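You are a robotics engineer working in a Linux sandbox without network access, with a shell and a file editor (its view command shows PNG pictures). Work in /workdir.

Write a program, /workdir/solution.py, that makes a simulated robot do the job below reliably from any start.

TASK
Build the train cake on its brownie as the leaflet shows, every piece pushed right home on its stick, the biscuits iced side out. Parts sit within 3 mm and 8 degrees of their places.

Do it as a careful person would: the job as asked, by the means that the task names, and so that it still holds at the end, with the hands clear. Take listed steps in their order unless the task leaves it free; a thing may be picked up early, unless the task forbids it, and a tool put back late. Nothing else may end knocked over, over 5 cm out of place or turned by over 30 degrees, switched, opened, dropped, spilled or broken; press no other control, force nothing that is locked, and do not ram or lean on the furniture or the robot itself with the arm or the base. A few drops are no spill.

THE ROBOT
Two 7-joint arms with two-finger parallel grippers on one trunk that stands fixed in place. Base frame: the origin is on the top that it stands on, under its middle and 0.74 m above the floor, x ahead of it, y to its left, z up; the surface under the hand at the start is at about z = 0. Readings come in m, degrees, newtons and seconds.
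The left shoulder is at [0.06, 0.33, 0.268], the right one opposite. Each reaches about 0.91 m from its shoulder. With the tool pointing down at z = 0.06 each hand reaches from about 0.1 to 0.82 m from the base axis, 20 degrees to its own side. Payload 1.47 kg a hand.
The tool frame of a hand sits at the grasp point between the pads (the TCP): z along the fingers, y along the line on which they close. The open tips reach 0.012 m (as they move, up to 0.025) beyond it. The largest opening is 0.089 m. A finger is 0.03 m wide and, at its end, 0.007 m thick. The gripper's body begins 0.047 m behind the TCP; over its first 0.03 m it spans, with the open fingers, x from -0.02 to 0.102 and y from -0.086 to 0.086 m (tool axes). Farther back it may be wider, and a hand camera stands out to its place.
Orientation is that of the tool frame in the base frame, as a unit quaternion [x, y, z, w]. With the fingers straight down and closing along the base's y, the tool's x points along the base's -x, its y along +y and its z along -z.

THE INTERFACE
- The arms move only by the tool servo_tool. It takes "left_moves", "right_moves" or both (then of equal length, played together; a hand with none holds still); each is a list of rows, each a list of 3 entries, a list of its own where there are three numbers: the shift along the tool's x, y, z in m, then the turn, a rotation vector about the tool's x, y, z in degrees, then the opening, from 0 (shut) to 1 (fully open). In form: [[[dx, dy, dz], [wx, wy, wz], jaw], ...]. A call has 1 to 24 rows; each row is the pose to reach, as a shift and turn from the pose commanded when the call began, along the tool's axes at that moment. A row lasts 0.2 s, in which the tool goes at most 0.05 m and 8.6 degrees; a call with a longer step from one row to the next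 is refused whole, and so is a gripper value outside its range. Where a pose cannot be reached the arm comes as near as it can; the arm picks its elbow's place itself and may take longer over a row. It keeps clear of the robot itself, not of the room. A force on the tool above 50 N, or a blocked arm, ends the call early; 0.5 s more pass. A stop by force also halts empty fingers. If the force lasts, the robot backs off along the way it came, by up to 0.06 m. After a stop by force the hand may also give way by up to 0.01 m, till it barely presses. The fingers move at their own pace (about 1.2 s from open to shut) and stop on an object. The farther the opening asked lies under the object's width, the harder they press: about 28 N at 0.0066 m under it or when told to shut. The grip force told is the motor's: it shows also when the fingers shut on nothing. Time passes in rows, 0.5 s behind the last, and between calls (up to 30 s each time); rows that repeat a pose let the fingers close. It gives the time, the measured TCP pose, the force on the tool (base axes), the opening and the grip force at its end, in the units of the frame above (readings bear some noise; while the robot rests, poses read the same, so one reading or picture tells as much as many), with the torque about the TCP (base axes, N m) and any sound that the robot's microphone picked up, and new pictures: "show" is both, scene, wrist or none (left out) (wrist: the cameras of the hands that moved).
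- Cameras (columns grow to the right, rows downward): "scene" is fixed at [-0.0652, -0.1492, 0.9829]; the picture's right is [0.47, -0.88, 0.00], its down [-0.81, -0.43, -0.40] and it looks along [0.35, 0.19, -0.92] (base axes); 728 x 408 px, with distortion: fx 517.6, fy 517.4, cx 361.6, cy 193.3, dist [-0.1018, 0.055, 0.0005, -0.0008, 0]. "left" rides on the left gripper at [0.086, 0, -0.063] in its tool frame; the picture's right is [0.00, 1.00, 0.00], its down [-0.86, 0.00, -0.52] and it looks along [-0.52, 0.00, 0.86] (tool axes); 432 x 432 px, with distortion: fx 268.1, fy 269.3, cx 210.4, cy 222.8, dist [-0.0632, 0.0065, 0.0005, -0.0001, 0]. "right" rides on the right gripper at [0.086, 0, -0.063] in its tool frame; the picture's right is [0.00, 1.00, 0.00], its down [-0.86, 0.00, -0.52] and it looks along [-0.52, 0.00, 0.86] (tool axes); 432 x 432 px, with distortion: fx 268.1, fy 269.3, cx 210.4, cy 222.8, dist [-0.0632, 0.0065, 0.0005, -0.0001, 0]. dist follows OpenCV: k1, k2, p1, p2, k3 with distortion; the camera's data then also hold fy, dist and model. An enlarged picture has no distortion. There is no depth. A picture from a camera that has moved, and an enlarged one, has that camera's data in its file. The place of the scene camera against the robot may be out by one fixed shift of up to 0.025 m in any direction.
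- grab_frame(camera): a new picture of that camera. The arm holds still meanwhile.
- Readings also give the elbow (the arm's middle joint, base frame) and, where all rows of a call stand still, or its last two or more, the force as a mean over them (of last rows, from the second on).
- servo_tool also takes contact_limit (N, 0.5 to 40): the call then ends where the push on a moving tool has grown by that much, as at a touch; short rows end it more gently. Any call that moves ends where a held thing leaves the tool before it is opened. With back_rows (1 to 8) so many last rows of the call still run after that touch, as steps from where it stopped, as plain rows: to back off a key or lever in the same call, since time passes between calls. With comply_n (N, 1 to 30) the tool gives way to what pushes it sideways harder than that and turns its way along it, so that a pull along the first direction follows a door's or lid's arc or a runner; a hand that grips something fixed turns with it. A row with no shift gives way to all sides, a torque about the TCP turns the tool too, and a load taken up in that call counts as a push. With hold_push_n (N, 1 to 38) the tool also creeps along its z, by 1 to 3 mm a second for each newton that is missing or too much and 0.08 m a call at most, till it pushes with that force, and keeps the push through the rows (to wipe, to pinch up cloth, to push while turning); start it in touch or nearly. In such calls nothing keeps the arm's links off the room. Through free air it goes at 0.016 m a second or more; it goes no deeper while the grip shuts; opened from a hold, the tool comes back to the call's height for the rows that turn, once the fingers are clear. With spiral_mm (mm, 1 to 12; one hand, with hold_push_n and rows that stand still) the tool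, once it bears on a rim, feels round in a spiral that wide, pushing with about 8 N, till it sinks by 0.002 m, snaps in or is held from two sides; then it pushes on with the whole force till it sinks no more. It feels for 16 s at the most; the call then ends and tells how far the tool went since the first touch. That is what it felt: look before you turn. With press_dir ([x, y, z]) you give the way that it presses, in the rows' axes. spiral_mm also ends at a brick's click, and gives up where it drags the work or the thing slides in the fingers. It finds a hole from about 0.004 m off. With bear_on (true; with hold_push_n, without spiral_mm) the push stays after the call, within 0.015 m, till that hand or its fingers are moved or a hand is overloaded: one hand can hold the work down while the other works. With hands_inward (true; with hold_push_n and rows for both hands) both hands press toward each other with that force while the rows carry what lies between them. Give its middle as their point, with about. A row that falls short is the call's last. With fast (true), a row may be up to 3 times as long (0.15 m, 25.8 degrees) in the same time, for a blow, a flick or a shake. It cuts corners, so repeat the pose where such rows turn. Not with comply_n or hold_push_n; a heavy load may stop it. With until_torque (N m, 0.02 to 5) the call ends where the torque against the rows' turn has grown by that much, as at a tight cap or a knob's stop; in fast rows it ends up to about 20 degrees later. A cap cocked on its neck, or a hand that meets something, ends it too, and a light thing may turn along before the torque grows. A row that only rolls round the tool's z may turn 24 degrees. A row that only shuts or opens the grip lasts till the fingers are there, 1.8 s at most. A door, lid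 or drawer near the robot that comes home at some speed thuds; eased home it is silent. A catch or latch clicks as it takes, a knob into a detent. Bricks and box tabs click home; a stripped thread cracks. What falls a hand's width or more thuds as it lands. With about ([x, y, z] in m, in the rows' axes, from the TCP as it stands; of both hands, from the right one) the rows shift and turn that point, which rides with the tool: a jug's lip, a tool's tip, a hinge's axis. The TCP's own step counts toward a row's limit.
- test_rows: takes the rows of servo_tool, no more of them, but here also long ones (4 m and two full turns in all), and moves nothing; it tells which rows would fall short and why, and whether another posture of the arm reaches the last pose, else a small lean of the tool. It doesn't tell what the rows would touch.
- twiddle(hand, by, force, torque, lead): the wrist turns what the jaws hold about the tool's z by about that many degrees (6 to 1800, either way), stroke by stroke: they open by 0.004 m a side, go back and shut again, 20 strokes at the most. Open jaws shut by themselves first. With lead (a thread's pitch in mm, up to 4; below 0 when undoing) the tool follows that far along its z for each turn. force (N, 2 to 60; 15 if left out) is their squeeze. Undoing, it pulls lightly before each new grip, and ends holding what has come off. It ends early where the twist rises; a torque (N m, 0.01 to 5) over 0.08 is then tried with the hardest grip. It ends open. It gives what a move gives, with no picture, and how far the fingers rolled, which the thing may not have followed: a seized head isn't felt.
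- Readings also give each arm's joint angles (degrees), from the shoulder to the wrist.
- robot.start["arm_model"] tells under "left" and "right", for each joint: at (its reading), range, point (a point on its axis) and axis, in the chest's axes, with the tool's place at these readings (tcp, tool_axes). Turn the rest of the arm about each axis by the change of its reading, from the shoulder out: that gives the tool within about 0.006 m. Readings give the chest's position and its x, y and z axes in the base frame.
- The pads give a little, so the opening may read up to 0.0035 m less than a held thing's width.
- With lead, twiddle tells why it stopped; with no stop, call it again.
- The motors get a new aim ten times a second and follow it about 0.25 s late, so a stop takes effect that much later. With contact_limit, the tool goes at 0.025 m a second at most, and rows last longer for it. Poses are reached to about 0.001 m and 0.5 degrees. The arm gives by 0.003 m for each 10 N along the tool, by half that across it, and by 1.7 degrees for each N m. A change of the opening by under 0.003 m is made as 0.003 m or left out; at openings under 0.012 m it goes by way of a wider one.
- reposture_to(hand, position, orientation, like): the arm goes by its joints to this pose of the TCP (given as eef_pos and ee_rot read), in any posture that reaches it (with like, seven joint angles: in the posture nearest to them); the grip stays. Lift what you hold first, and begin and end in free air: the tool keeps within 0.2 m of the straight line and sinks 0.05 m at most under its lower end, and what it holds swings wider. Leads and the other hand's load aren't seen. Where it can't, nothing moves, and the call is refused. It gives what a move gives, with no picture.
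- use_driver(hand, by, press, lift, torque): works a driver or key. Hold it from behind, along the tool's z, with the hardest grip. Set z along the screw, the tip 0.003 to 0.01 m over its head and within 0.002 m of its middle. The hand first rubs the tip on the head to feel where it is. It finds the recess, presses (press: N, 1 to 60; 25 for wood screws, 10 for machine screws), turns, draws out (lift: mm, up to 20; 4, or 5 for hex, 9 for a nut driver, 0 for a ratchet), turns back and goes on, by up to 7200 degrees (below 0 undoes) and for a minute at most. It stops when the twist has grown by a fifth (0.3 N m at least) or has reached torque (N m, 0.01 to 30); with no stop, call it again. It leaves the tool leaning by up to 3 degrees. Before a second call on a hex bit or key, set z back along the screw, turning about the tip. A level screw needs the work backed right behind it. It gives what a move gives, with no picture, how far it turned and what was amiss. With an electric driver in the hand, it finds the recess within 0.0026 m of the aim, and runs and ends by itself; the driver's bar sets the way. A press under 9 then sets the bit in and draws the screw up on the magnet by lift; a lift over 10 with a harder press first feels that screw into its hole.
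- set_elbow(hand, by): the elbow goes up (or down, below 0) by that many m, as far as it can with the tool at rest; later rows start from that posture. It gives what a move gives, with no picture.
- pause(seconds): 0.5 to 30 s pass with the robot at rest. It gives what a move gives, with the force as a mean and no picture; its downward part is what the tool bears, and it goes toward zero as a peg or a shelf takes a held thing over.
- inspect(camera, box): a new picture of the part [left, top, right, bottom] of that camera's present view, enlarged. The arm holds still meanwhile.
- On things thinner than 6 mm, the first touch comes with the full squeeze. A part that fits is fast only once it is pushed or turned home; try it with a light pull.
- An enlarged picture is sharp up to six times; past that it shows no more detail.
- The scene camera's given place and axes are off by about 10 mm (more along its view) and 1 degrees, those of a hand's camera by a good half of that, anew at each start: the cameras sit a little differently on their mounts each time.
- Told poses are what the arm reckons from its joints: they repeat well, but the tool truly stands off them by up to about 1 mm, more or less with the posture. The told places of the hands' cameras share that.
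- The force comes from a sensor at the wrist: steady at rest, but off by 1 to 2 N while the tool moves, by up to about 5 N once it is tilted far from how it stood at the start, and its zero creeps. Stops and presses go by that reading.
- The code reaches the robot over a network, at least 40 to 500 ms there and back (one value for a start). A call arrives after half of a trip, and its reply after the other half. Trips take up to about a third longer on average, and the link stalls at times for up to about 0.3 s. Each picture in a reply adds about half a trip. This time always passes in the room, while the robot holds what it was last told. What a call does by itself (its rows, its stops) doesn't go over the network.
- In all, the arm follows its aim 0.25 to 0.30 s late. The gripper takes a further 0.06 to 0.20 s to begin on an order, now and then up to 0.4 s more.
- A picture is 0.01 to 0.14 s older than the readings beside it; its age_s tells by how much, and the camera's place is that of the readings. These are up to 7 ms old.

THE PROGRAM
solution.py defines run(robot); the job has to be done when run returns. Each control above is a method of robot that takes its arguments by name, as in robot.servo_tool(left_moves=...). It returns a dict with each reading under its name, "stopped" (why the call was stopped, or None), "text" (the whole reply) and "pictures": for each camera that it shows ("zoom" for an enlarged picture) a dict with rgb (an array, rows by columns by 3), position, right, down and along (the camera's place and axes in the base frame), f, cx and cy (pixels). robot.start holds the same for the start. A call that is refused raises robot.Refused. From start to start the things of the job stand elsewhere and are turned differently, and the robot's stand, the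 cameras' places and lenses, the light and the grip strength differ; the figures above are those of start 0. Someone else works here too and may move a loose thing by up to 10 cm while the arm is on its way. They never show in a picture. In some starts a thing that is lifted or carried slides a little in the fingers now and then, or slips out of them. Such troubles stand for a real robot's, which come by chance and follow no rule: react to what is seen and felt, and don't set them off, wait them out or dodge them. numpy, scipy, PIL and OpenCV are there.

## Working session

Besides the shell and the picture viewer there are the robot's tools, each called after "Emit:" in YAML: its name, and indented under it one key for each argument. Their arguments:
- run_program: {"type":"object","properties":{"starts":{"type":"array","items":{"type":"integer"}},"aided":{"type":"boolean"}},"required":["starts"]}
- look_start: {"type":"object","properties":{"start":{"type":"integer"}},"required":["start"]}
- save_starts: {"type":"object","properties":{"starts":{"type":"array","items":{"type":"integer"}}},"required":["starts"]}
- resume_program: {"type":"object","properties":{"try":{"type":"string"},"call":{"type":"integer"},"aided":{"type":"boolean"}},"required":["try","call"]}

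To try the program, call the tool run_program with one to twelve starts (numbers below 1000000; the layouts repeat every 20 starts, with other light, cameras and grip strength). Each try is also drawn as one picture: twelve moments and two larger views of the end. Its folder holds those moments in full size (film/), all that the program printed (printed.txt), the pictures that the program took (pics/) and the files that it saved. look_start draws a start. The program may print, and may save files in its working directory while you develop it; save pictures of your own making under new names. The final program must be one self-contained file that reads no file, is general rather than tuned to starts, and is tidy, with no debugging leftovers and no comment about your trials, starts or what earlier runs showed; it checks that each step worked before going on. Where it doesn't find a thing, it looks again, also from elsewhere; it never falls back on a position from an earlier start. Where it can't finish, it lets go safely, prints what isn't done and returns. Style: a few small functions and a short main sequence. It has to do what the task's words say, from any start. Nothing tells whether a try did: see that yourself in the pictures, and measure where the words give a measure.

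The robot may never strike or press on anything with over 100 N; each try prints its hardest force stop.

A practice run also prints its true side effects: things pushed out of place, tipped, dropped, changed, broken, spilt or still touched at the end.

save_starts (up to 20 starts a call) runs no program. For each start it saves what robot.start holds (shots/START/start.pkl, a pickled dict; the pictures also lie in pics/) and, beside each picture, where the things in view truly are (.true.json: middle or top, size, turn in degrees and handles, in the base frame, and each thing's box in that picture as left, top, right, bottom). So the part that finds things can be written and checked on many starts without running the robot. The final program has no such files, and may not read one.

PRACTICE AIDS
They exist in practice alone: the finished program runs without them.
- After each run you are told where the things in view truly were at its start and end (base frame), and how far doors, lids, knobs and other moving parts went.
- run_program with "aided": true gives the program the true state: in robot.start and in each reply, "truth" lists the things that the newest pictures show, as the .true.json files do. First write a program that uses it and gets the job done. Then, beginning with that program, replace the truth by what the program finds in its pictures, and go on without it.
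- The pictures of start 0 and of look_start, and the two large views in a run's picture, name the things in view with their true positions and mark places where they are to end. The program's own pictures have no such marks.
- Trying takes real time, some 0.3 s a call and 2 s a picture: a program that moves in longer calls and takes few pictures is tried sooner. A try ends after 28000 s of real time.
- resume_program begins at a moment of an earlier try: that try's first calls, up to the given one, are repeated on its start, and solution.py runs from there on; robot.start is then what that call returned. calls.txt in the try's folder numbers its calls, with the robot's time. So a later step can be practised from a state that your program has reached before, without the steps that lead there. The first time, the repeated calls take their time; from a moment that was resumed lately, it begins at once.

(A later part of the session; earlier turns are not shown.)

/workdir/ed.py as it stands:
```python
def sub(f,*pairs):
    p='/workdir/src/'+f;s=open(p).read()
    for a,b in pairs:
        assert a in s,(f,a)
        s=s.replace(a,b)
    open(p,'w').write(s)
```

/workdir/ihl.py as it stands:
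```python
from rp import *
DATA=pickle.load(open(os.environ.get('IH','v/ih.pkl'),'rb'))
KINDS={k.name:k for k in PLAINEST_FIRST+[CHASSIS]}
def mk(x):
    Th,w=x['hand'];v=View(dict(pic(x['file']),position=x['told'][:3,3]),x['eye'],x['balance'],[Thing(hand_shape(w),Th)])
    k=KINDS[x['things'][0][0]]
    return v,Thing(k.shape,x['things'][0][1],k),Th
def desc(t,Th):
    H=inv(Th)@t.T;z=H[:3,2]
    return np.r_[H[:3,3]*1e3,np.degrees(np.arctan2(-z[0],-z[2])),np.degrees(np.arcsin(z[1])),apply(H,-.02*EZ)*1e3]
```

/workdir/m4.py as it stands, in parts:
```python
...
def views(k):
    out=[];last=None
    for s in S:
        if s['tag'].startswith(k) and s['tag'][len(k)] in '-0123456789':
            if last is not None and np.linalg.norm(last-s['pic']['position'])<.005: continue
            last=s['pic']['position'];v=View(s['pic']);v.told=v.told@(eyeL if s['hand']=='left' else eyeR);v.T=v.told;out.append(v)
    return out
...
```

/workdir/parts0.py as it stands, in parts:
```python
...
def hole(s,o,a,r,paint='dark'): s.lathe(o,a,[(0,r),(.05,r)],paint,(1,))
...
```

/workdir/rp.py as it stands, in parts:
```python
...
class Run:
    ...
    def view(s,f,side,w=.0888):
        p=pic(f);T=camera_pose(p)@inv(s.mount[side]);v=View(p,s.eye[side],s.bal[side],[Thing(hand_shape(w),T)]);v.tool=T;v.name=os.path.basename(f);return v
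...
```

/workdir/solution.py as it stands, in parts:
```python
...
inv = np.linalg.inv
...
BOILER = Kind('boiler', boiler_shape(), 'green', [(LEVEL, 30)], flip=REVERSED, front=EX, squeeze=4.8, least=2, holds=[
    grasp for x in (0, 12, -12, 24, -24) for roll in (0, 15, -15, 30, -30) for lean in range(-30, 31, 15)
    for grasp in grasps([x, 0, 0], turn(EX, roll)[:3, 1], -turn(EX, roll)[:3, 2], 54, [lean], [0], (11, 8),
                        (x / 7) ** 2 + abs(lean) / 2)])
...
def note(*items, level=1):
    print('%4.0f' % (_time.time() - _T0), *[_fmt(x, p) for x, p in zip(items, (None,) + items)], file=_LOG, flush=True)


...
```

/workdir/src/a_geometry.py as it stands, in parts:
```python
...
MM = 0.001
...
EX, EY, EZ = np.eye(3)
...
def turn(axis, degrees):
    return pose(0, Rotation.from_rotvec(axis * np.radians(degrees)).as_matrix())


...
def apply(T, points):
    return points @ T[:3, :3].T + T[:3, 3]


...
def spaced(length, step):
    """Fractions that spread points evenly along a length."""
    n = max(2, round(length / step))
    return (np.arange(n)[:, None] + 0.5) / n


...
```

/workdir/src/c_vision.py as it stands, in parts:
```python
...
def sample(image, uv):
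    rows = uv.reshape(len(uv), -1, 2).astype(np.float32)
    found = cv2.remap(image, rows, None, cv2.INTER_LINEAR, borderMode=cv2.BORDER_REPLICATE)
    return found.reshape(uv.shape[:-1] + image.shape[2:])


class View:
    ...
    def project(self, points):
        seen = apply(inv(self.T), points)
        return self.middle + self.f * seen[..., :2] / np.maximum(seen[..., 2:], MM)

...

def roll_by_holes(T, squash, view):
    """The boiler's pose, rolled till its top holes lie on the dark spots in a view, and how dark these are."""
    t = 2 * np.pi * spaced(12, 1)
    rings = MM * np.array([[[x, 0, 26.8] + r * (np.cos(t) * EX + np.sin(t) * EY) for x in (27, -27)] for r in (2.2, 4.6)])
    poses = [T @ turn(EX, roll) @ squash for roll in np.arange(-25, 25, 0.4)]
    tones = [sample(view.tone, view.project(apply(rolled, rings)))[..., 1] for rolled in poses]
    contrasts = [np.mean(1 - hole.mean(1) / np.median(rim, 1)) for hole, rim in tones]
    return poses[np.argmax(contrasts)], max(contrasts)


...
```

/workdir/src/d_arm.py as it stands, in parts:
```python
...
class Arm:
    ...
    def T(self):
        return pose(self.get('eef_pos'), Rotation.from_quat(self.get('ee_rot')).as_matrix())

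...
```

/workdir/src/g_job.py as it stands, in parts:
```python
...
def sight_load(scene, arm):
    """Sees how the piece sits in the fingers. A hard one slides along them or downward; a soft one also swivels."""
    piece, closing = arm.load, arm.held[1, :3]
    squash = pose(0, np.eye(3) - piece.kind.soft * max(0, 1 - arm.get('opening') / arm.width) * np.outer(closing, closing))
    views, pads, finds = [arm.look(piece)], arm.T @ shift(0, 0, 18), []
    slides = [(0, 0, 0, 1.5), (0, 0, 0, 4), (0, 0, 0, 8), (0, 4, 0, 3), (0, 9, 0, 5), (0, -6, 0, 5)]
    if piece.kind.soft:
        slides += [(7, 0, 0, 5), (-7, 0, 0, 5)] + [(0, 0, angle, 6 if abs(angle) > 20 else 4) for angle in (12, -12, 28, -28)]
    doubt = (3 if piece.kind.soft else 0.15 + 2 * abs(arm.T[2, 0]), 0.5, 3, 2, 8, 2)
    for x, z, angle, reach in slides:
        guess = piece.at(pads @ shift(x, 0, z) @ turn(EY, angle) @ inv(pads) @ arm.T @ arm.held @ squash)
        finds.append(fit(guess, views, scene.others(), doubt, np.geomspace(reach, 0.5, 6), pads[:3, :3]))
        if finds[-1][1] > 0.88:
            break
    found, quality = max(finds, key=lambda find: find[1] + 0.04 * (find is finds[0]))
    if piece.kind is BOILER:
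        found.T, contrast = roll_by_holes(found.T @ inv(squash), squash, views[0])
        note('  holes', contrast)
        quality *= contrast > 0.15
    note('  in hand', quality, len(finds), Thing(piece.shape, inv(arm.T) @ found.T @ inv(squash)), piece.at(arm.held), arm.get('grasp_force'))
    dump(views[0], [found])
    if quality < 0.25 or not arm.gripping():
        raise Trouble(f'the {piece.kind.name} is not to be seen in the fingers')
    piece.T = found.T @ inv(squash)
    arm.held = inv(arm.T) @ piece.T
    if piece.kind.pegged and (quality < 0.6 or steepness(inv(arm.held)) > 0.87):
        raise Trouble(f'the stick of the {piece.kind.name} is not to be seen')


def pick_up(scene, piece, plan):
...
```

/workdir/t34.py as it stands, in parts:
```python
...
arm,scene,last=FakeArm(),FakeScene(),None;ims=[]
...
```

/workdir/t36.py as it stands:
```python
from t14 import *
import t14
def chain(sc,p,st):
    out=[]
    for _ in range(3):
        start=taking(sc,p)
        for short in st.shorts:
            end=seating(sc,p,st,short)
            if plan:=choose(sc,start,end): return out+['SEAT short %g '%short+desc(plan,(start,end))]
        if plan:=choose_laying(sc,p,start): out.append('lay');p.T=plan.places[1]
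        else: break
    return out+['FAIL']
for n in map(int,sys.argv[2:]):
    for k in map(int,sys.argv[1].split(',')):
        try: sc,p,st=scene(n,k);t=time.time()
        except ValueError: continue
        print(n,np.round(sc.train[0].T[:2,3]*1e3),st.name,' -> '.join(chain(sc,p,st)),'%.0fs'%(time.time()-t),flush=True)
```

View /workdir/v/m.jpg

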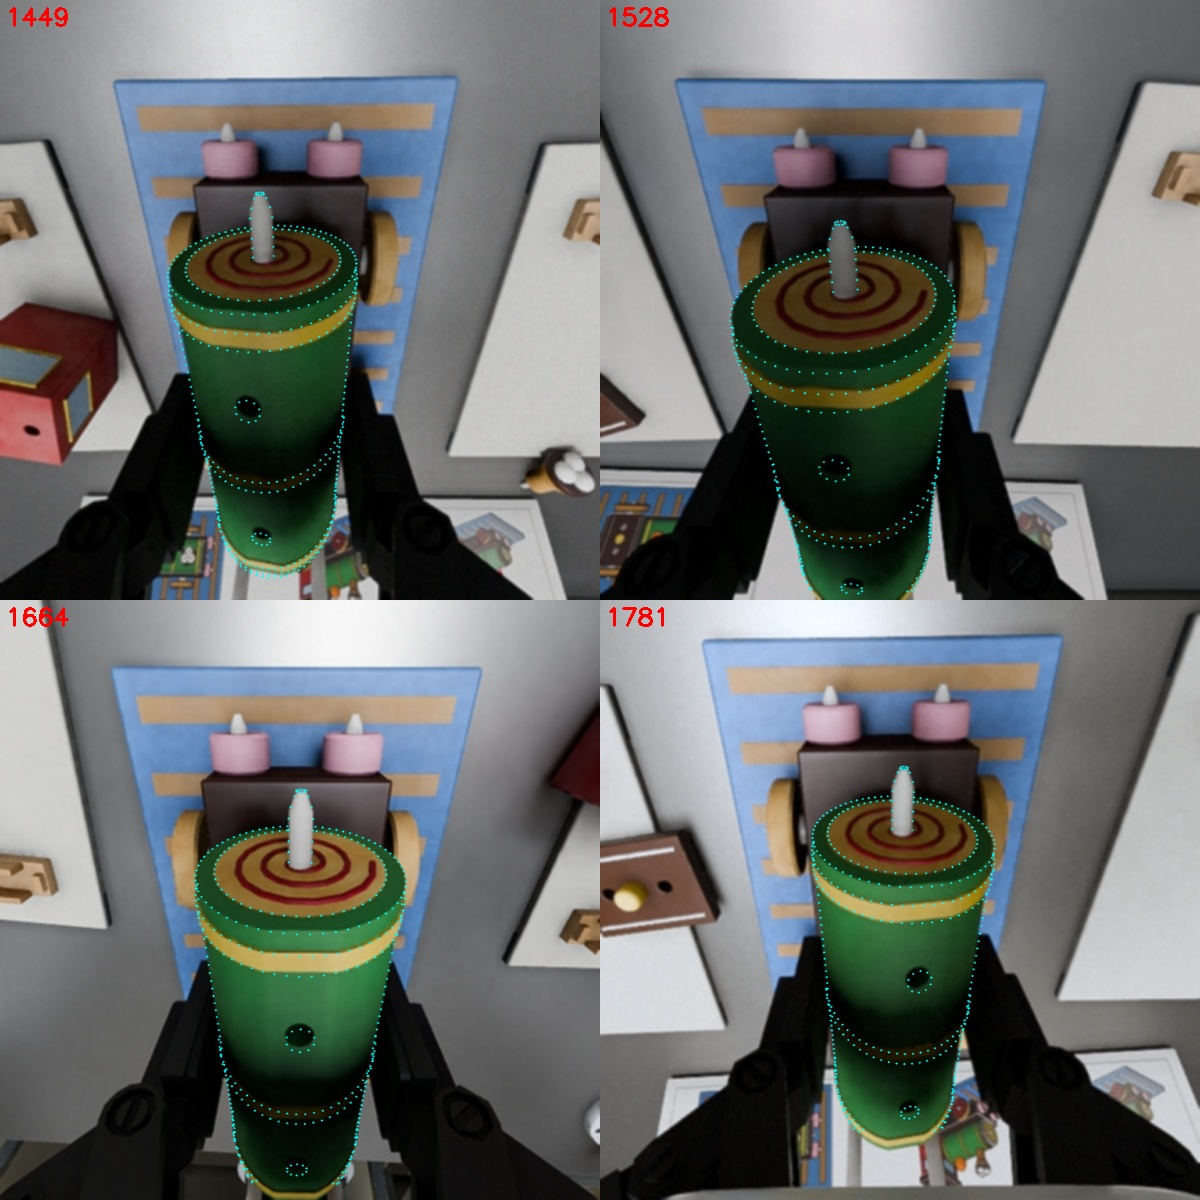

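```bash
cd /workdir && export OMP_NUM_THREADS=1 OPENBLAS_NUM_THREADS=1; cat > t40.py <<'E'
from ihl import *
V=[]
for i,x in enumerate(DATA):
    if x['things'][0][0]=='boiler':
        v,t,Th=mk(x);V.append((i,v,t,x['run']))
neg={417,457,995,1036,1172,1173,1174,1176,1254,1255,1256,1257,1529,*range(1278,1306),*range(1782,1799)}
t=2*np.pi*spaced(12,1)
for z in(26.8,27.4,28,28.6):
  for r0,r1 in((2.2,4.6),(1.8,4.8)):
    rings=MM*np.array([[[x,0,z]+r*(np.cos(t)*EX+np.sin(t)*EY) for x in(27,-27)] for r in(r0,r1)])
    P,N=[],[]
    for i,v,th,run in V:
        tones=[sample(v.tone,v.project(apply(th.T@turn(EX,a),rings)))[...,1] for a in np.arange(-25,25,1)]
        c=max(np.mean(1-h.mean(1)/np.median(r,1)) for h,r in tones)
        (N if i in neg else P).append(c)
    print(z,r0,r1,'pos',np.percentile(P,[0,2,10,50]),'neg',np.percentile(N,[50,80,95,100]))
E
IH=v/ihall.pkl python t40.py
```

```text
26.8 2.2 4.6 pos [0.18 0.22 0.28 0.36] neg [0.04 0.07 0.13 0.16]
26.8 1.8 4.8 pos [0.21 0.25 0.32 0.42] neg [0.04 0.08 0.15 0.18]
27.4 2.2 4.6 pos [0.05 0.11 0.15 0.23] neg [0.03 0.06 0.11 0.2 ]
27.4 1.8 4.8 pos [0.05 0.11 0.16 0.26] neg [0.03 0.05 0.14 0.2 ]
28 2.2 4.6 pos [0.01 0.04 0.07 0.13] neg [0.03 0.05 0.12 0.21]
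28 1.8 4.8 pos [0.01 0.04 0.07 0.13] neg [0.03 0.05 0.14 0.21]
28.6 2.2 4.6 pos [0.01 0.02 0.03 0.07] neg [0.03 0.06 0.11 0.14]
28.6 1.8 4.8 pos [0.   0.02 0.03 0.07] neg [0.04 0.06 0.13 0.15]
```

```bash
cd /workdir && export OMP_NUM_THREADS=1 OPENBLAS_NUM_THREADS=1; sed -i 's/for z in(26.8,27.4,28,28.6)/for z in(26.5,26.2,25.9,25.5)/; s/((2.2,4.6),(1.8,4.8))/((1.8,4.8),(1.5,4.4))/' t40.py; IH=v/ihall.pkl python t40.py
```

```text
26.5 1.8 4.8 pos [0.3  0.33 0.4  0.48] neg [0.04 0.09 0.15 0.17]
26.5 1.5 4.4 pos [0.29 0.34 0.4  0.49] neg [0.04 0.1  0.16 0.18]
26.2 1.8 4.8 pos [0.35 0.38 0.45 0.54] neg [0.04 0.11 0.17 0.21]
26.2 1.5 4.4 pos [0.36 0.39 0.45 0.55] neg [0.04 0.12 0.18 0.21]
25.9 1.8 4.8 pos [0.4  0.42 0.47 0.58] neg [0.04 0.11 0.22 0.27]
25.9 1.5 4.4 pos [0.41 0.43 0.47 0.59] neg [0.04 0.11 0.23 0.29]
25.5 1.8 4.8 pos [0.43 0.43 0.48 0.58] neg [0.05 0.1  0.32 0.37]
25.5 1.5 4.4 pos [0.43 0.44 0.48 0.59] neg [0.05 0.11 0.34 0.4 ]
```

```bash
cd /workdir && PYTHONPATH=. python - <<'E'
from ed import sub
sub('c_vision.py',('[x, 0, 26.8] + r','[x, 0, 25.8] + r'),('for r in (2.2, 4.6)]','for r in (1.8, 4.8)]'))
sub('g_job.py',('contrast > 0.15','contrast > 0.2'))
E
export OMP_NUM_THREADS=1 OPENBLAS_NUM_THREADS=1; IH=v/ihall.pkl python t39.py | tail -16 | cut -c1-170; time python t36.py 6 0,3,7,14,18 2>&1 | tail -12 | cut -c1-220; ./build.sh; cp -r src v/src_048; python -c "import ast;ast.parse(open('solution.py').read())"
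```

```text
037_start88  |1363 q0.85 c0.61 x 0.2 y-0.1 z18.6 r-1.6 |1364 q0.86 c0.66 x-0.1 y 0.3 z18.2 r-3.0 |1365 q0.84 c0.67 x-0.2 y 0.5 z18.5 r-3.4
037_start89  |1407 q0.83 c0.55 x-0.4 y 0.2 z12.8 r-1.5 |1408 q0.81 c0.63 x-0.3 y 0.7 z13.4 r-4.4 |1409 q0.82 c0.63 x-0.2 y 0.6 z13.6 r-3.5
038_start51  |1446 q0.82 c0.57 x 1.6 y-0.1 z10.8 r 0.2 |1447 q0.80 c0.63 x 1.7 y 0.2 z21.4 r-6.4 |1448 q0.80 c0.63 x 1.5 y-0.1 z21.3 r-7.4 |1449 q0.77 c0.61 x 1.8 y 0.0 z
038_start54  |1488 q0.79 c0.58 x 0.4 y 0.1 z14.6 r 1.6 |1489 q0.80 c0.61 x 0.6 y-0.1 z16.0 r 1.7 |1490 q0.80 c0.62 x 0.3 y 0.0 z16.4 r 2.2
038_start58  |1526 q0.82 c0.51 x-0.0 y-0.1 z13.2 r-1.5 |1527 q0.82 c0.55 x 0.2 y-0.1 z15.6 r-2.3 |1528 q0.83 c0.55 x 0.2 y-0.2 z15.5 r-2.3 | 1529 lost
038_start60  |1548 q0.73 c0.46 x 2.5 y 0.4 z16.3 r-1.9 |1549 q0.80 c0.61 x 3.0 y 0.5 z16.6 r-1.9 |1550 q0.74 c0.54 x 2.3 y 0.8 z15.8 r-1.9
038_start61  |1586 q0.76 c0.54 x 0.4 y-0.5 z12.4 r 0.5 |1587 q0.77 c0.60 x 0.7 y-0.6 z16.1 r 1.6 |1588 q0.76 c0.61 x 0.7 y-0.8 z16.5 r 2.4
038_start62  |1624 q0.74 c0.56 x 0.4 y-0.2 z10.8 r 0.5 |1625 q0.79 c0.57 x 0.8 y-0.1 z11.6 r 0.2 |1626 q0.74 c0.59 x 0.9 y-0.2 z11.0 r 0.2
038_start63  |1662 q0.79 c0.47 x 0.2 y-0.2 z10.7 r 1.2 |1663 q0.80 c0.49 x 0.8 y-0.4 z10.5 r 1.0 |1664 q0.82 c0.51 x 0.8 y-0.1 z10.6 r 1.4
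038_start64  |1700 q0.81 c0.54 x-0.2 y 0.2 z10.4 r 1.3 |1701 q0.82 c0.61 x-0.2 y 0.1 z11.6 r 0.7 |1702 q0.79 c0.62 x-0.0 y 0.0 z11.5 r 1.0
038_start66  |1738 q0.80 c0.56 x-0.1 y 0.3 z11.3 r 1.2 |1739 q0.81 c0.62 x-0.0 y-0.4 z12.4 r 0.8 |1740 q0.80 c0.62 x 0.2 y-0.0 z13.1 r 1.4
038_start67  |1779 q0.79 c0.46 x 1.3 y 0.2 z13.7 r 2.0 |1780 q0.79 c0.56 x 1.4 y 0.4 z16.2 r 6.0 |1781 q0.80 c0.57 x 1.9 y 0.1 z16.2 r 7.0
038_start67  | 1782 lost | 1783 lost | 1784 lost | 1785 lost | 1786 lost | 1787 lost | 1788 lost | 1789 lost
038_start67  | 1790 lost | 1791 lost | 1792 lost | 1793 lost | 1794 lost | 1795 lost | 1796 lost | 1797 lost | 1798 lost
038_start74  |1818 q0.81 c0.60 x 1.0 y 0.0 z12.6 r-0.6 |1819 q0.81 c0.62 x 0.9 y 0.5 z15.0 r-2.2 |1820 q0.81 c0.62 x 1.2 y 0.4 z15.1 r-2.8
038_start77  |1856 q0.76 c0.55 x 0.5 y-0.2 z11.0 r-0.9 |1857 q0.81 c0.61 x 0.3 y-0.2 z12.7 r-2.2 |1858 q0.81 c0.61 x 0.5 y-0.6 z12.8 r-2.1
Traceback (most recent call last):
  File "/workdir/t36.py", line 13, in <module>
    for n in map(int,sys.argv[2:]):
             ~~~^^^^^^^^^^^^^^^^^^
ValueError: invalid literal for int() with base 10: '0,3,7,14,18'
real	0m0.728s
user	0m0.662s
sys	0m0.067s
```

```bash
cd /workdir && PYTHONPATH=. python - <<'E'
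from ed import sub
sub('c_vision.py',('''    poses = [T @ turn(EX, roll) @ squash for roll in np.arange(-25, 25, 0.4)]
    tones = [sample(view.tone, view.project(apply(rolled, rings)))[..., 1] for rolled in poses]
    contrasts = [np.mean(1 - hole.mean(1) / np.median(rim, 1)) for hole, rim in tones]
    return poses[np.argmax(contrasts)], max(contrasts)
''','''    rolls = np.linspace(-25, 25, 101)
    tones = [sample(view.tone, view.project(apply(T @ turn(EX, roll) @ squash, rings)))[..., 1] for roll in rolls]
    contrasts = np.array([np.mean(1 - hole.mean(1) / np.median(rim, 1)) for hole, rim in tones])
    roll = np.average(rolls, weights=np.maximum(contrasts - contrasts.max() + 0.2, 0))
    return T @ turn(EX, roll) @ squash, contrasts.max()
'''))
E
export OMP_NUM_THREADS=1 OPENBLAS_NUM_THREADS=1; IH=v/ihall.pkl python t39.py | tail -16 | sed -E 's/q[0-9.]+ c[0-9.]+ x *[-0-9.]+//g' | cut -c1-170; time python t36.py 6 0 3 7 14 18 2>&1 | tail -12 | cut -c1-220; ./build.sh; rm -rf v/src_048; cp -r src v/src_048; python -c "import ast;ast.parse(open('solution.py').read())"
```

```text
037_start88  |1363  y-0.1 z18.6 r-2.2 |1364  y 0.3 z18.2 r-2.8 |1365  y 0.5 z18.5 r-2.8
037_start89  |1407  y 0.2 z12.8 r-2.3 |1408  y 0.7 z13.3 r-3.0 |1409  y 0.6 z13.6 r-3.1
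038_start51  |1446  y-0.1 z10.8 r-0.2 |1447  y 0.2 z21.4 r-6.7 |1448  y-0.1 z21.3 r-7.8 |1449  y 0.0 z21.3 r-7.9 |1450  y 0.2 z20.1 r-7.7 |1451  y 0.1 z19.7 r-7.6
038_start54  |1488  y 0.1 z14.6 r 1.2 |1489  y-0.1 z16.1 r 2.2 |1490  y 0.0 z16.4 r 2.4
038_start58  |1526  y-0.1 z13.2 r-1.5 |1527  y-0.1 z15.6 r-2.4 |1528  y-0.2 z15.5 r-2.7 | 1529 lost
038_start60  |1548  y 0.4 z16.3 r-1.6 |1549  y 0.5 z16.6 r-1.9 |1550  y 0.8 z15.8 r-2.1
038_start61  |1586  y-0.5 z12.4 r 0.1 |1587  y-0.6 z16.0 r 1.7 |1588  y-0.8 z16.5 r 2.3
038_start62  |1624  y-0.2 z10.8 r 0.2 |1625  y-0.1 z11.6 r 0.2 |1626  y-0.1 z11.4 r 0.2
038_start63  |1662  y-0.2 z10.7 r 0.4 |1663  y-0.4 z10.5 r 0.3 |1664  y-0.1 z10.6 r 0.5
038_start64  |1700  y 0.2 z10.4 r 0.7 |1701  y 0.1 z11.6 r 0.7 |1702  y 0.0 z11.5 r 1.0
038_start66  |1738  y 0.3 z11.3 r 0.8 |1739  y-0.4 z12.4 r 1.0 |1740  y-0.0 z13.0 r 1.7
038_start67  |1779  y 0.2 z13.7 r 2.1 |1780  y 0.4 z16.2 r 6.5 |1781  y 0.1 z16.3 r 7.3
038_start67  | 1782 lost | 1783 lost | 1784 lost | 1785 lost | 1786 lost | 1787 lost | 1788 lost | 1789 lost
038_start67  | 1790 lost | 1791 lost | 1792 lost | 1793 lost | 1794 lost | 1795 lost | 1796 lost | 1797 lost | 1798 lost
038_start74  |1818  y 0.0 z12.6 r-0.6 |1819  y 0.5 z15.0 r-2.3 |1820  y 0.4 z15.1 r-2.6
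038_start77  |1856  y-0.2 z11.0 r-1.0 |1857  y-0.2 z12.7 r-2.3 |1858  y-0.6 z12.8 r-2.6
0 [253.  19.] boiler SEAT short 0 l g[0 6] c0.0 (az -100 lean 0 s0.4 c0.6) (az -179 lean 0 s0.8 c0.0) 0s
3 [235.  28.] boiler SEAT short 0 r g[0 6] c0.0 (az 177 lean 0 s1.5 c0.0) (az 6 lean 0 s0.2 c0.0) 0s
7 [318.  64.] boiler SEAT short 0 l g[0 6] c0.0 (az -112 lean 0 s0.4 c0.0) (az 179 lean 0 s1.5 c0.0) 0s
14 [270.  25.] boiler SEAT short 0 l g[0 6] c0.0 (az -6 lean 0 s0.1 c0.3) (az -180 lean 0 s1.0 c0.0) 0s
18 [ 335. -120.] boiler SEAT short 0 r g[0 6] c0.0 (az 161 lean 0 s1.1 c0.0) (az -176 lean 0 s2.4 c0.0) 0s
real	0m1.080s
user	0m0.970s
sys	0m0.067s
```

```bash
cd /workdir && PYTHONPATH=. python - <<'E'
from ed import sub
sub('c_vision.py',('def roll_by_holes(T, squash, view)','def roll_by_holes(T, view)'),('apply(T @ turn(EX, roll) @ squash, rings)','apply(T @ turn(EX, roll), rings)'),('return T @ turn(EX, roll) @ squash, contrasts','return T @ turn(EX, roll), contrasts'))
sub('g_job.py',('''    if piece.kind is BOILER:
        found.T, contrast = roll_by_holes(found.T @ inv(squash), squash, views[0])
        note('  holes', contrast)
        quality *= contrast > 0.15
'''.replace('0.15','0.2'),'''    T = found.T @ inv(squash)
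    if piece.kind is BOILER:
        T, contrast = roll_by_holes(T, views[0])
        note('  holes', contrast)
        quality *= contrast > 0.2
'''),('inv(arm.T) @ found.T @ inv(squash)), piece.at','inv(arm.T) @ T), piece.at'),
('''    piece.T = found.T @ inv(squash)
    arm.held = inv(arm.T) @ piece.T
''','''    piece.T, arm.held = T, inv(arm.T) @ T
'''))
E
export OMP_NUM_THREADS=1 OPENBLAS_NUM_THREADS=1; IH=v/ihall.pkl python t39.py | tail -14 | sed -E 's/q[0-9.]+ c[0-9.]+ x *[-0-9.]+//g' | cut -c1-170 | grep -E "51|67|58"; ./build.sh; rm -rf v/src_048; cp -r src v/src_048; python -c "import ast;ast.parse(open('solution.py').read())"
```

```text
038_start51  |1446  y-0.1 z10.8 r-0.0 |1447  y 0.2 z21.3 r-6.6 |1448  y-0.1 z21.3 r-6.6 |1449  y 0.0 z21.4 r-6.5 |1450  y 0.2 z20.2 r-6.2 |1451  y 0.2 z19.8 r-6.3
038_start58  |1526  y-0.1 z13.2 r-1.5 |1527  y-0.1 z15.6 r-2.3 |1528  y-0.2 z15.5 r-2.4 | 1529 lost
038_start61  |1586  y-0.5 z12.4 r 0.1 |1587  y-0.6 z16.0 r 1.8 |1588  y-0.8 z16.5 r 2.2
038_start67  |1779  y 0.2 z13.7 r 2.1 |1780  y 0.4 z16.2 r 6.3 |1781  y 0.1 z16.2 r 6.2
038_start67  | 1782 lost | 1783 lost | 1784 lost | 1785 lost | 1786 lost | 1787 lost | 1788 lost | 1789 lost
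038_start67  | 1790 lost | 1791 lost | 1792 lost | 1793 lost | 1794 lost | 1795 lost | 1796 lost | 1797 lost | 1798 lost
038_start77  |1856  y-0.2 z11.0 r-0.8 |1857  y-0.2 z12.7 r-2.1 |1858  y-0.6 z12.8 r-2.3
```

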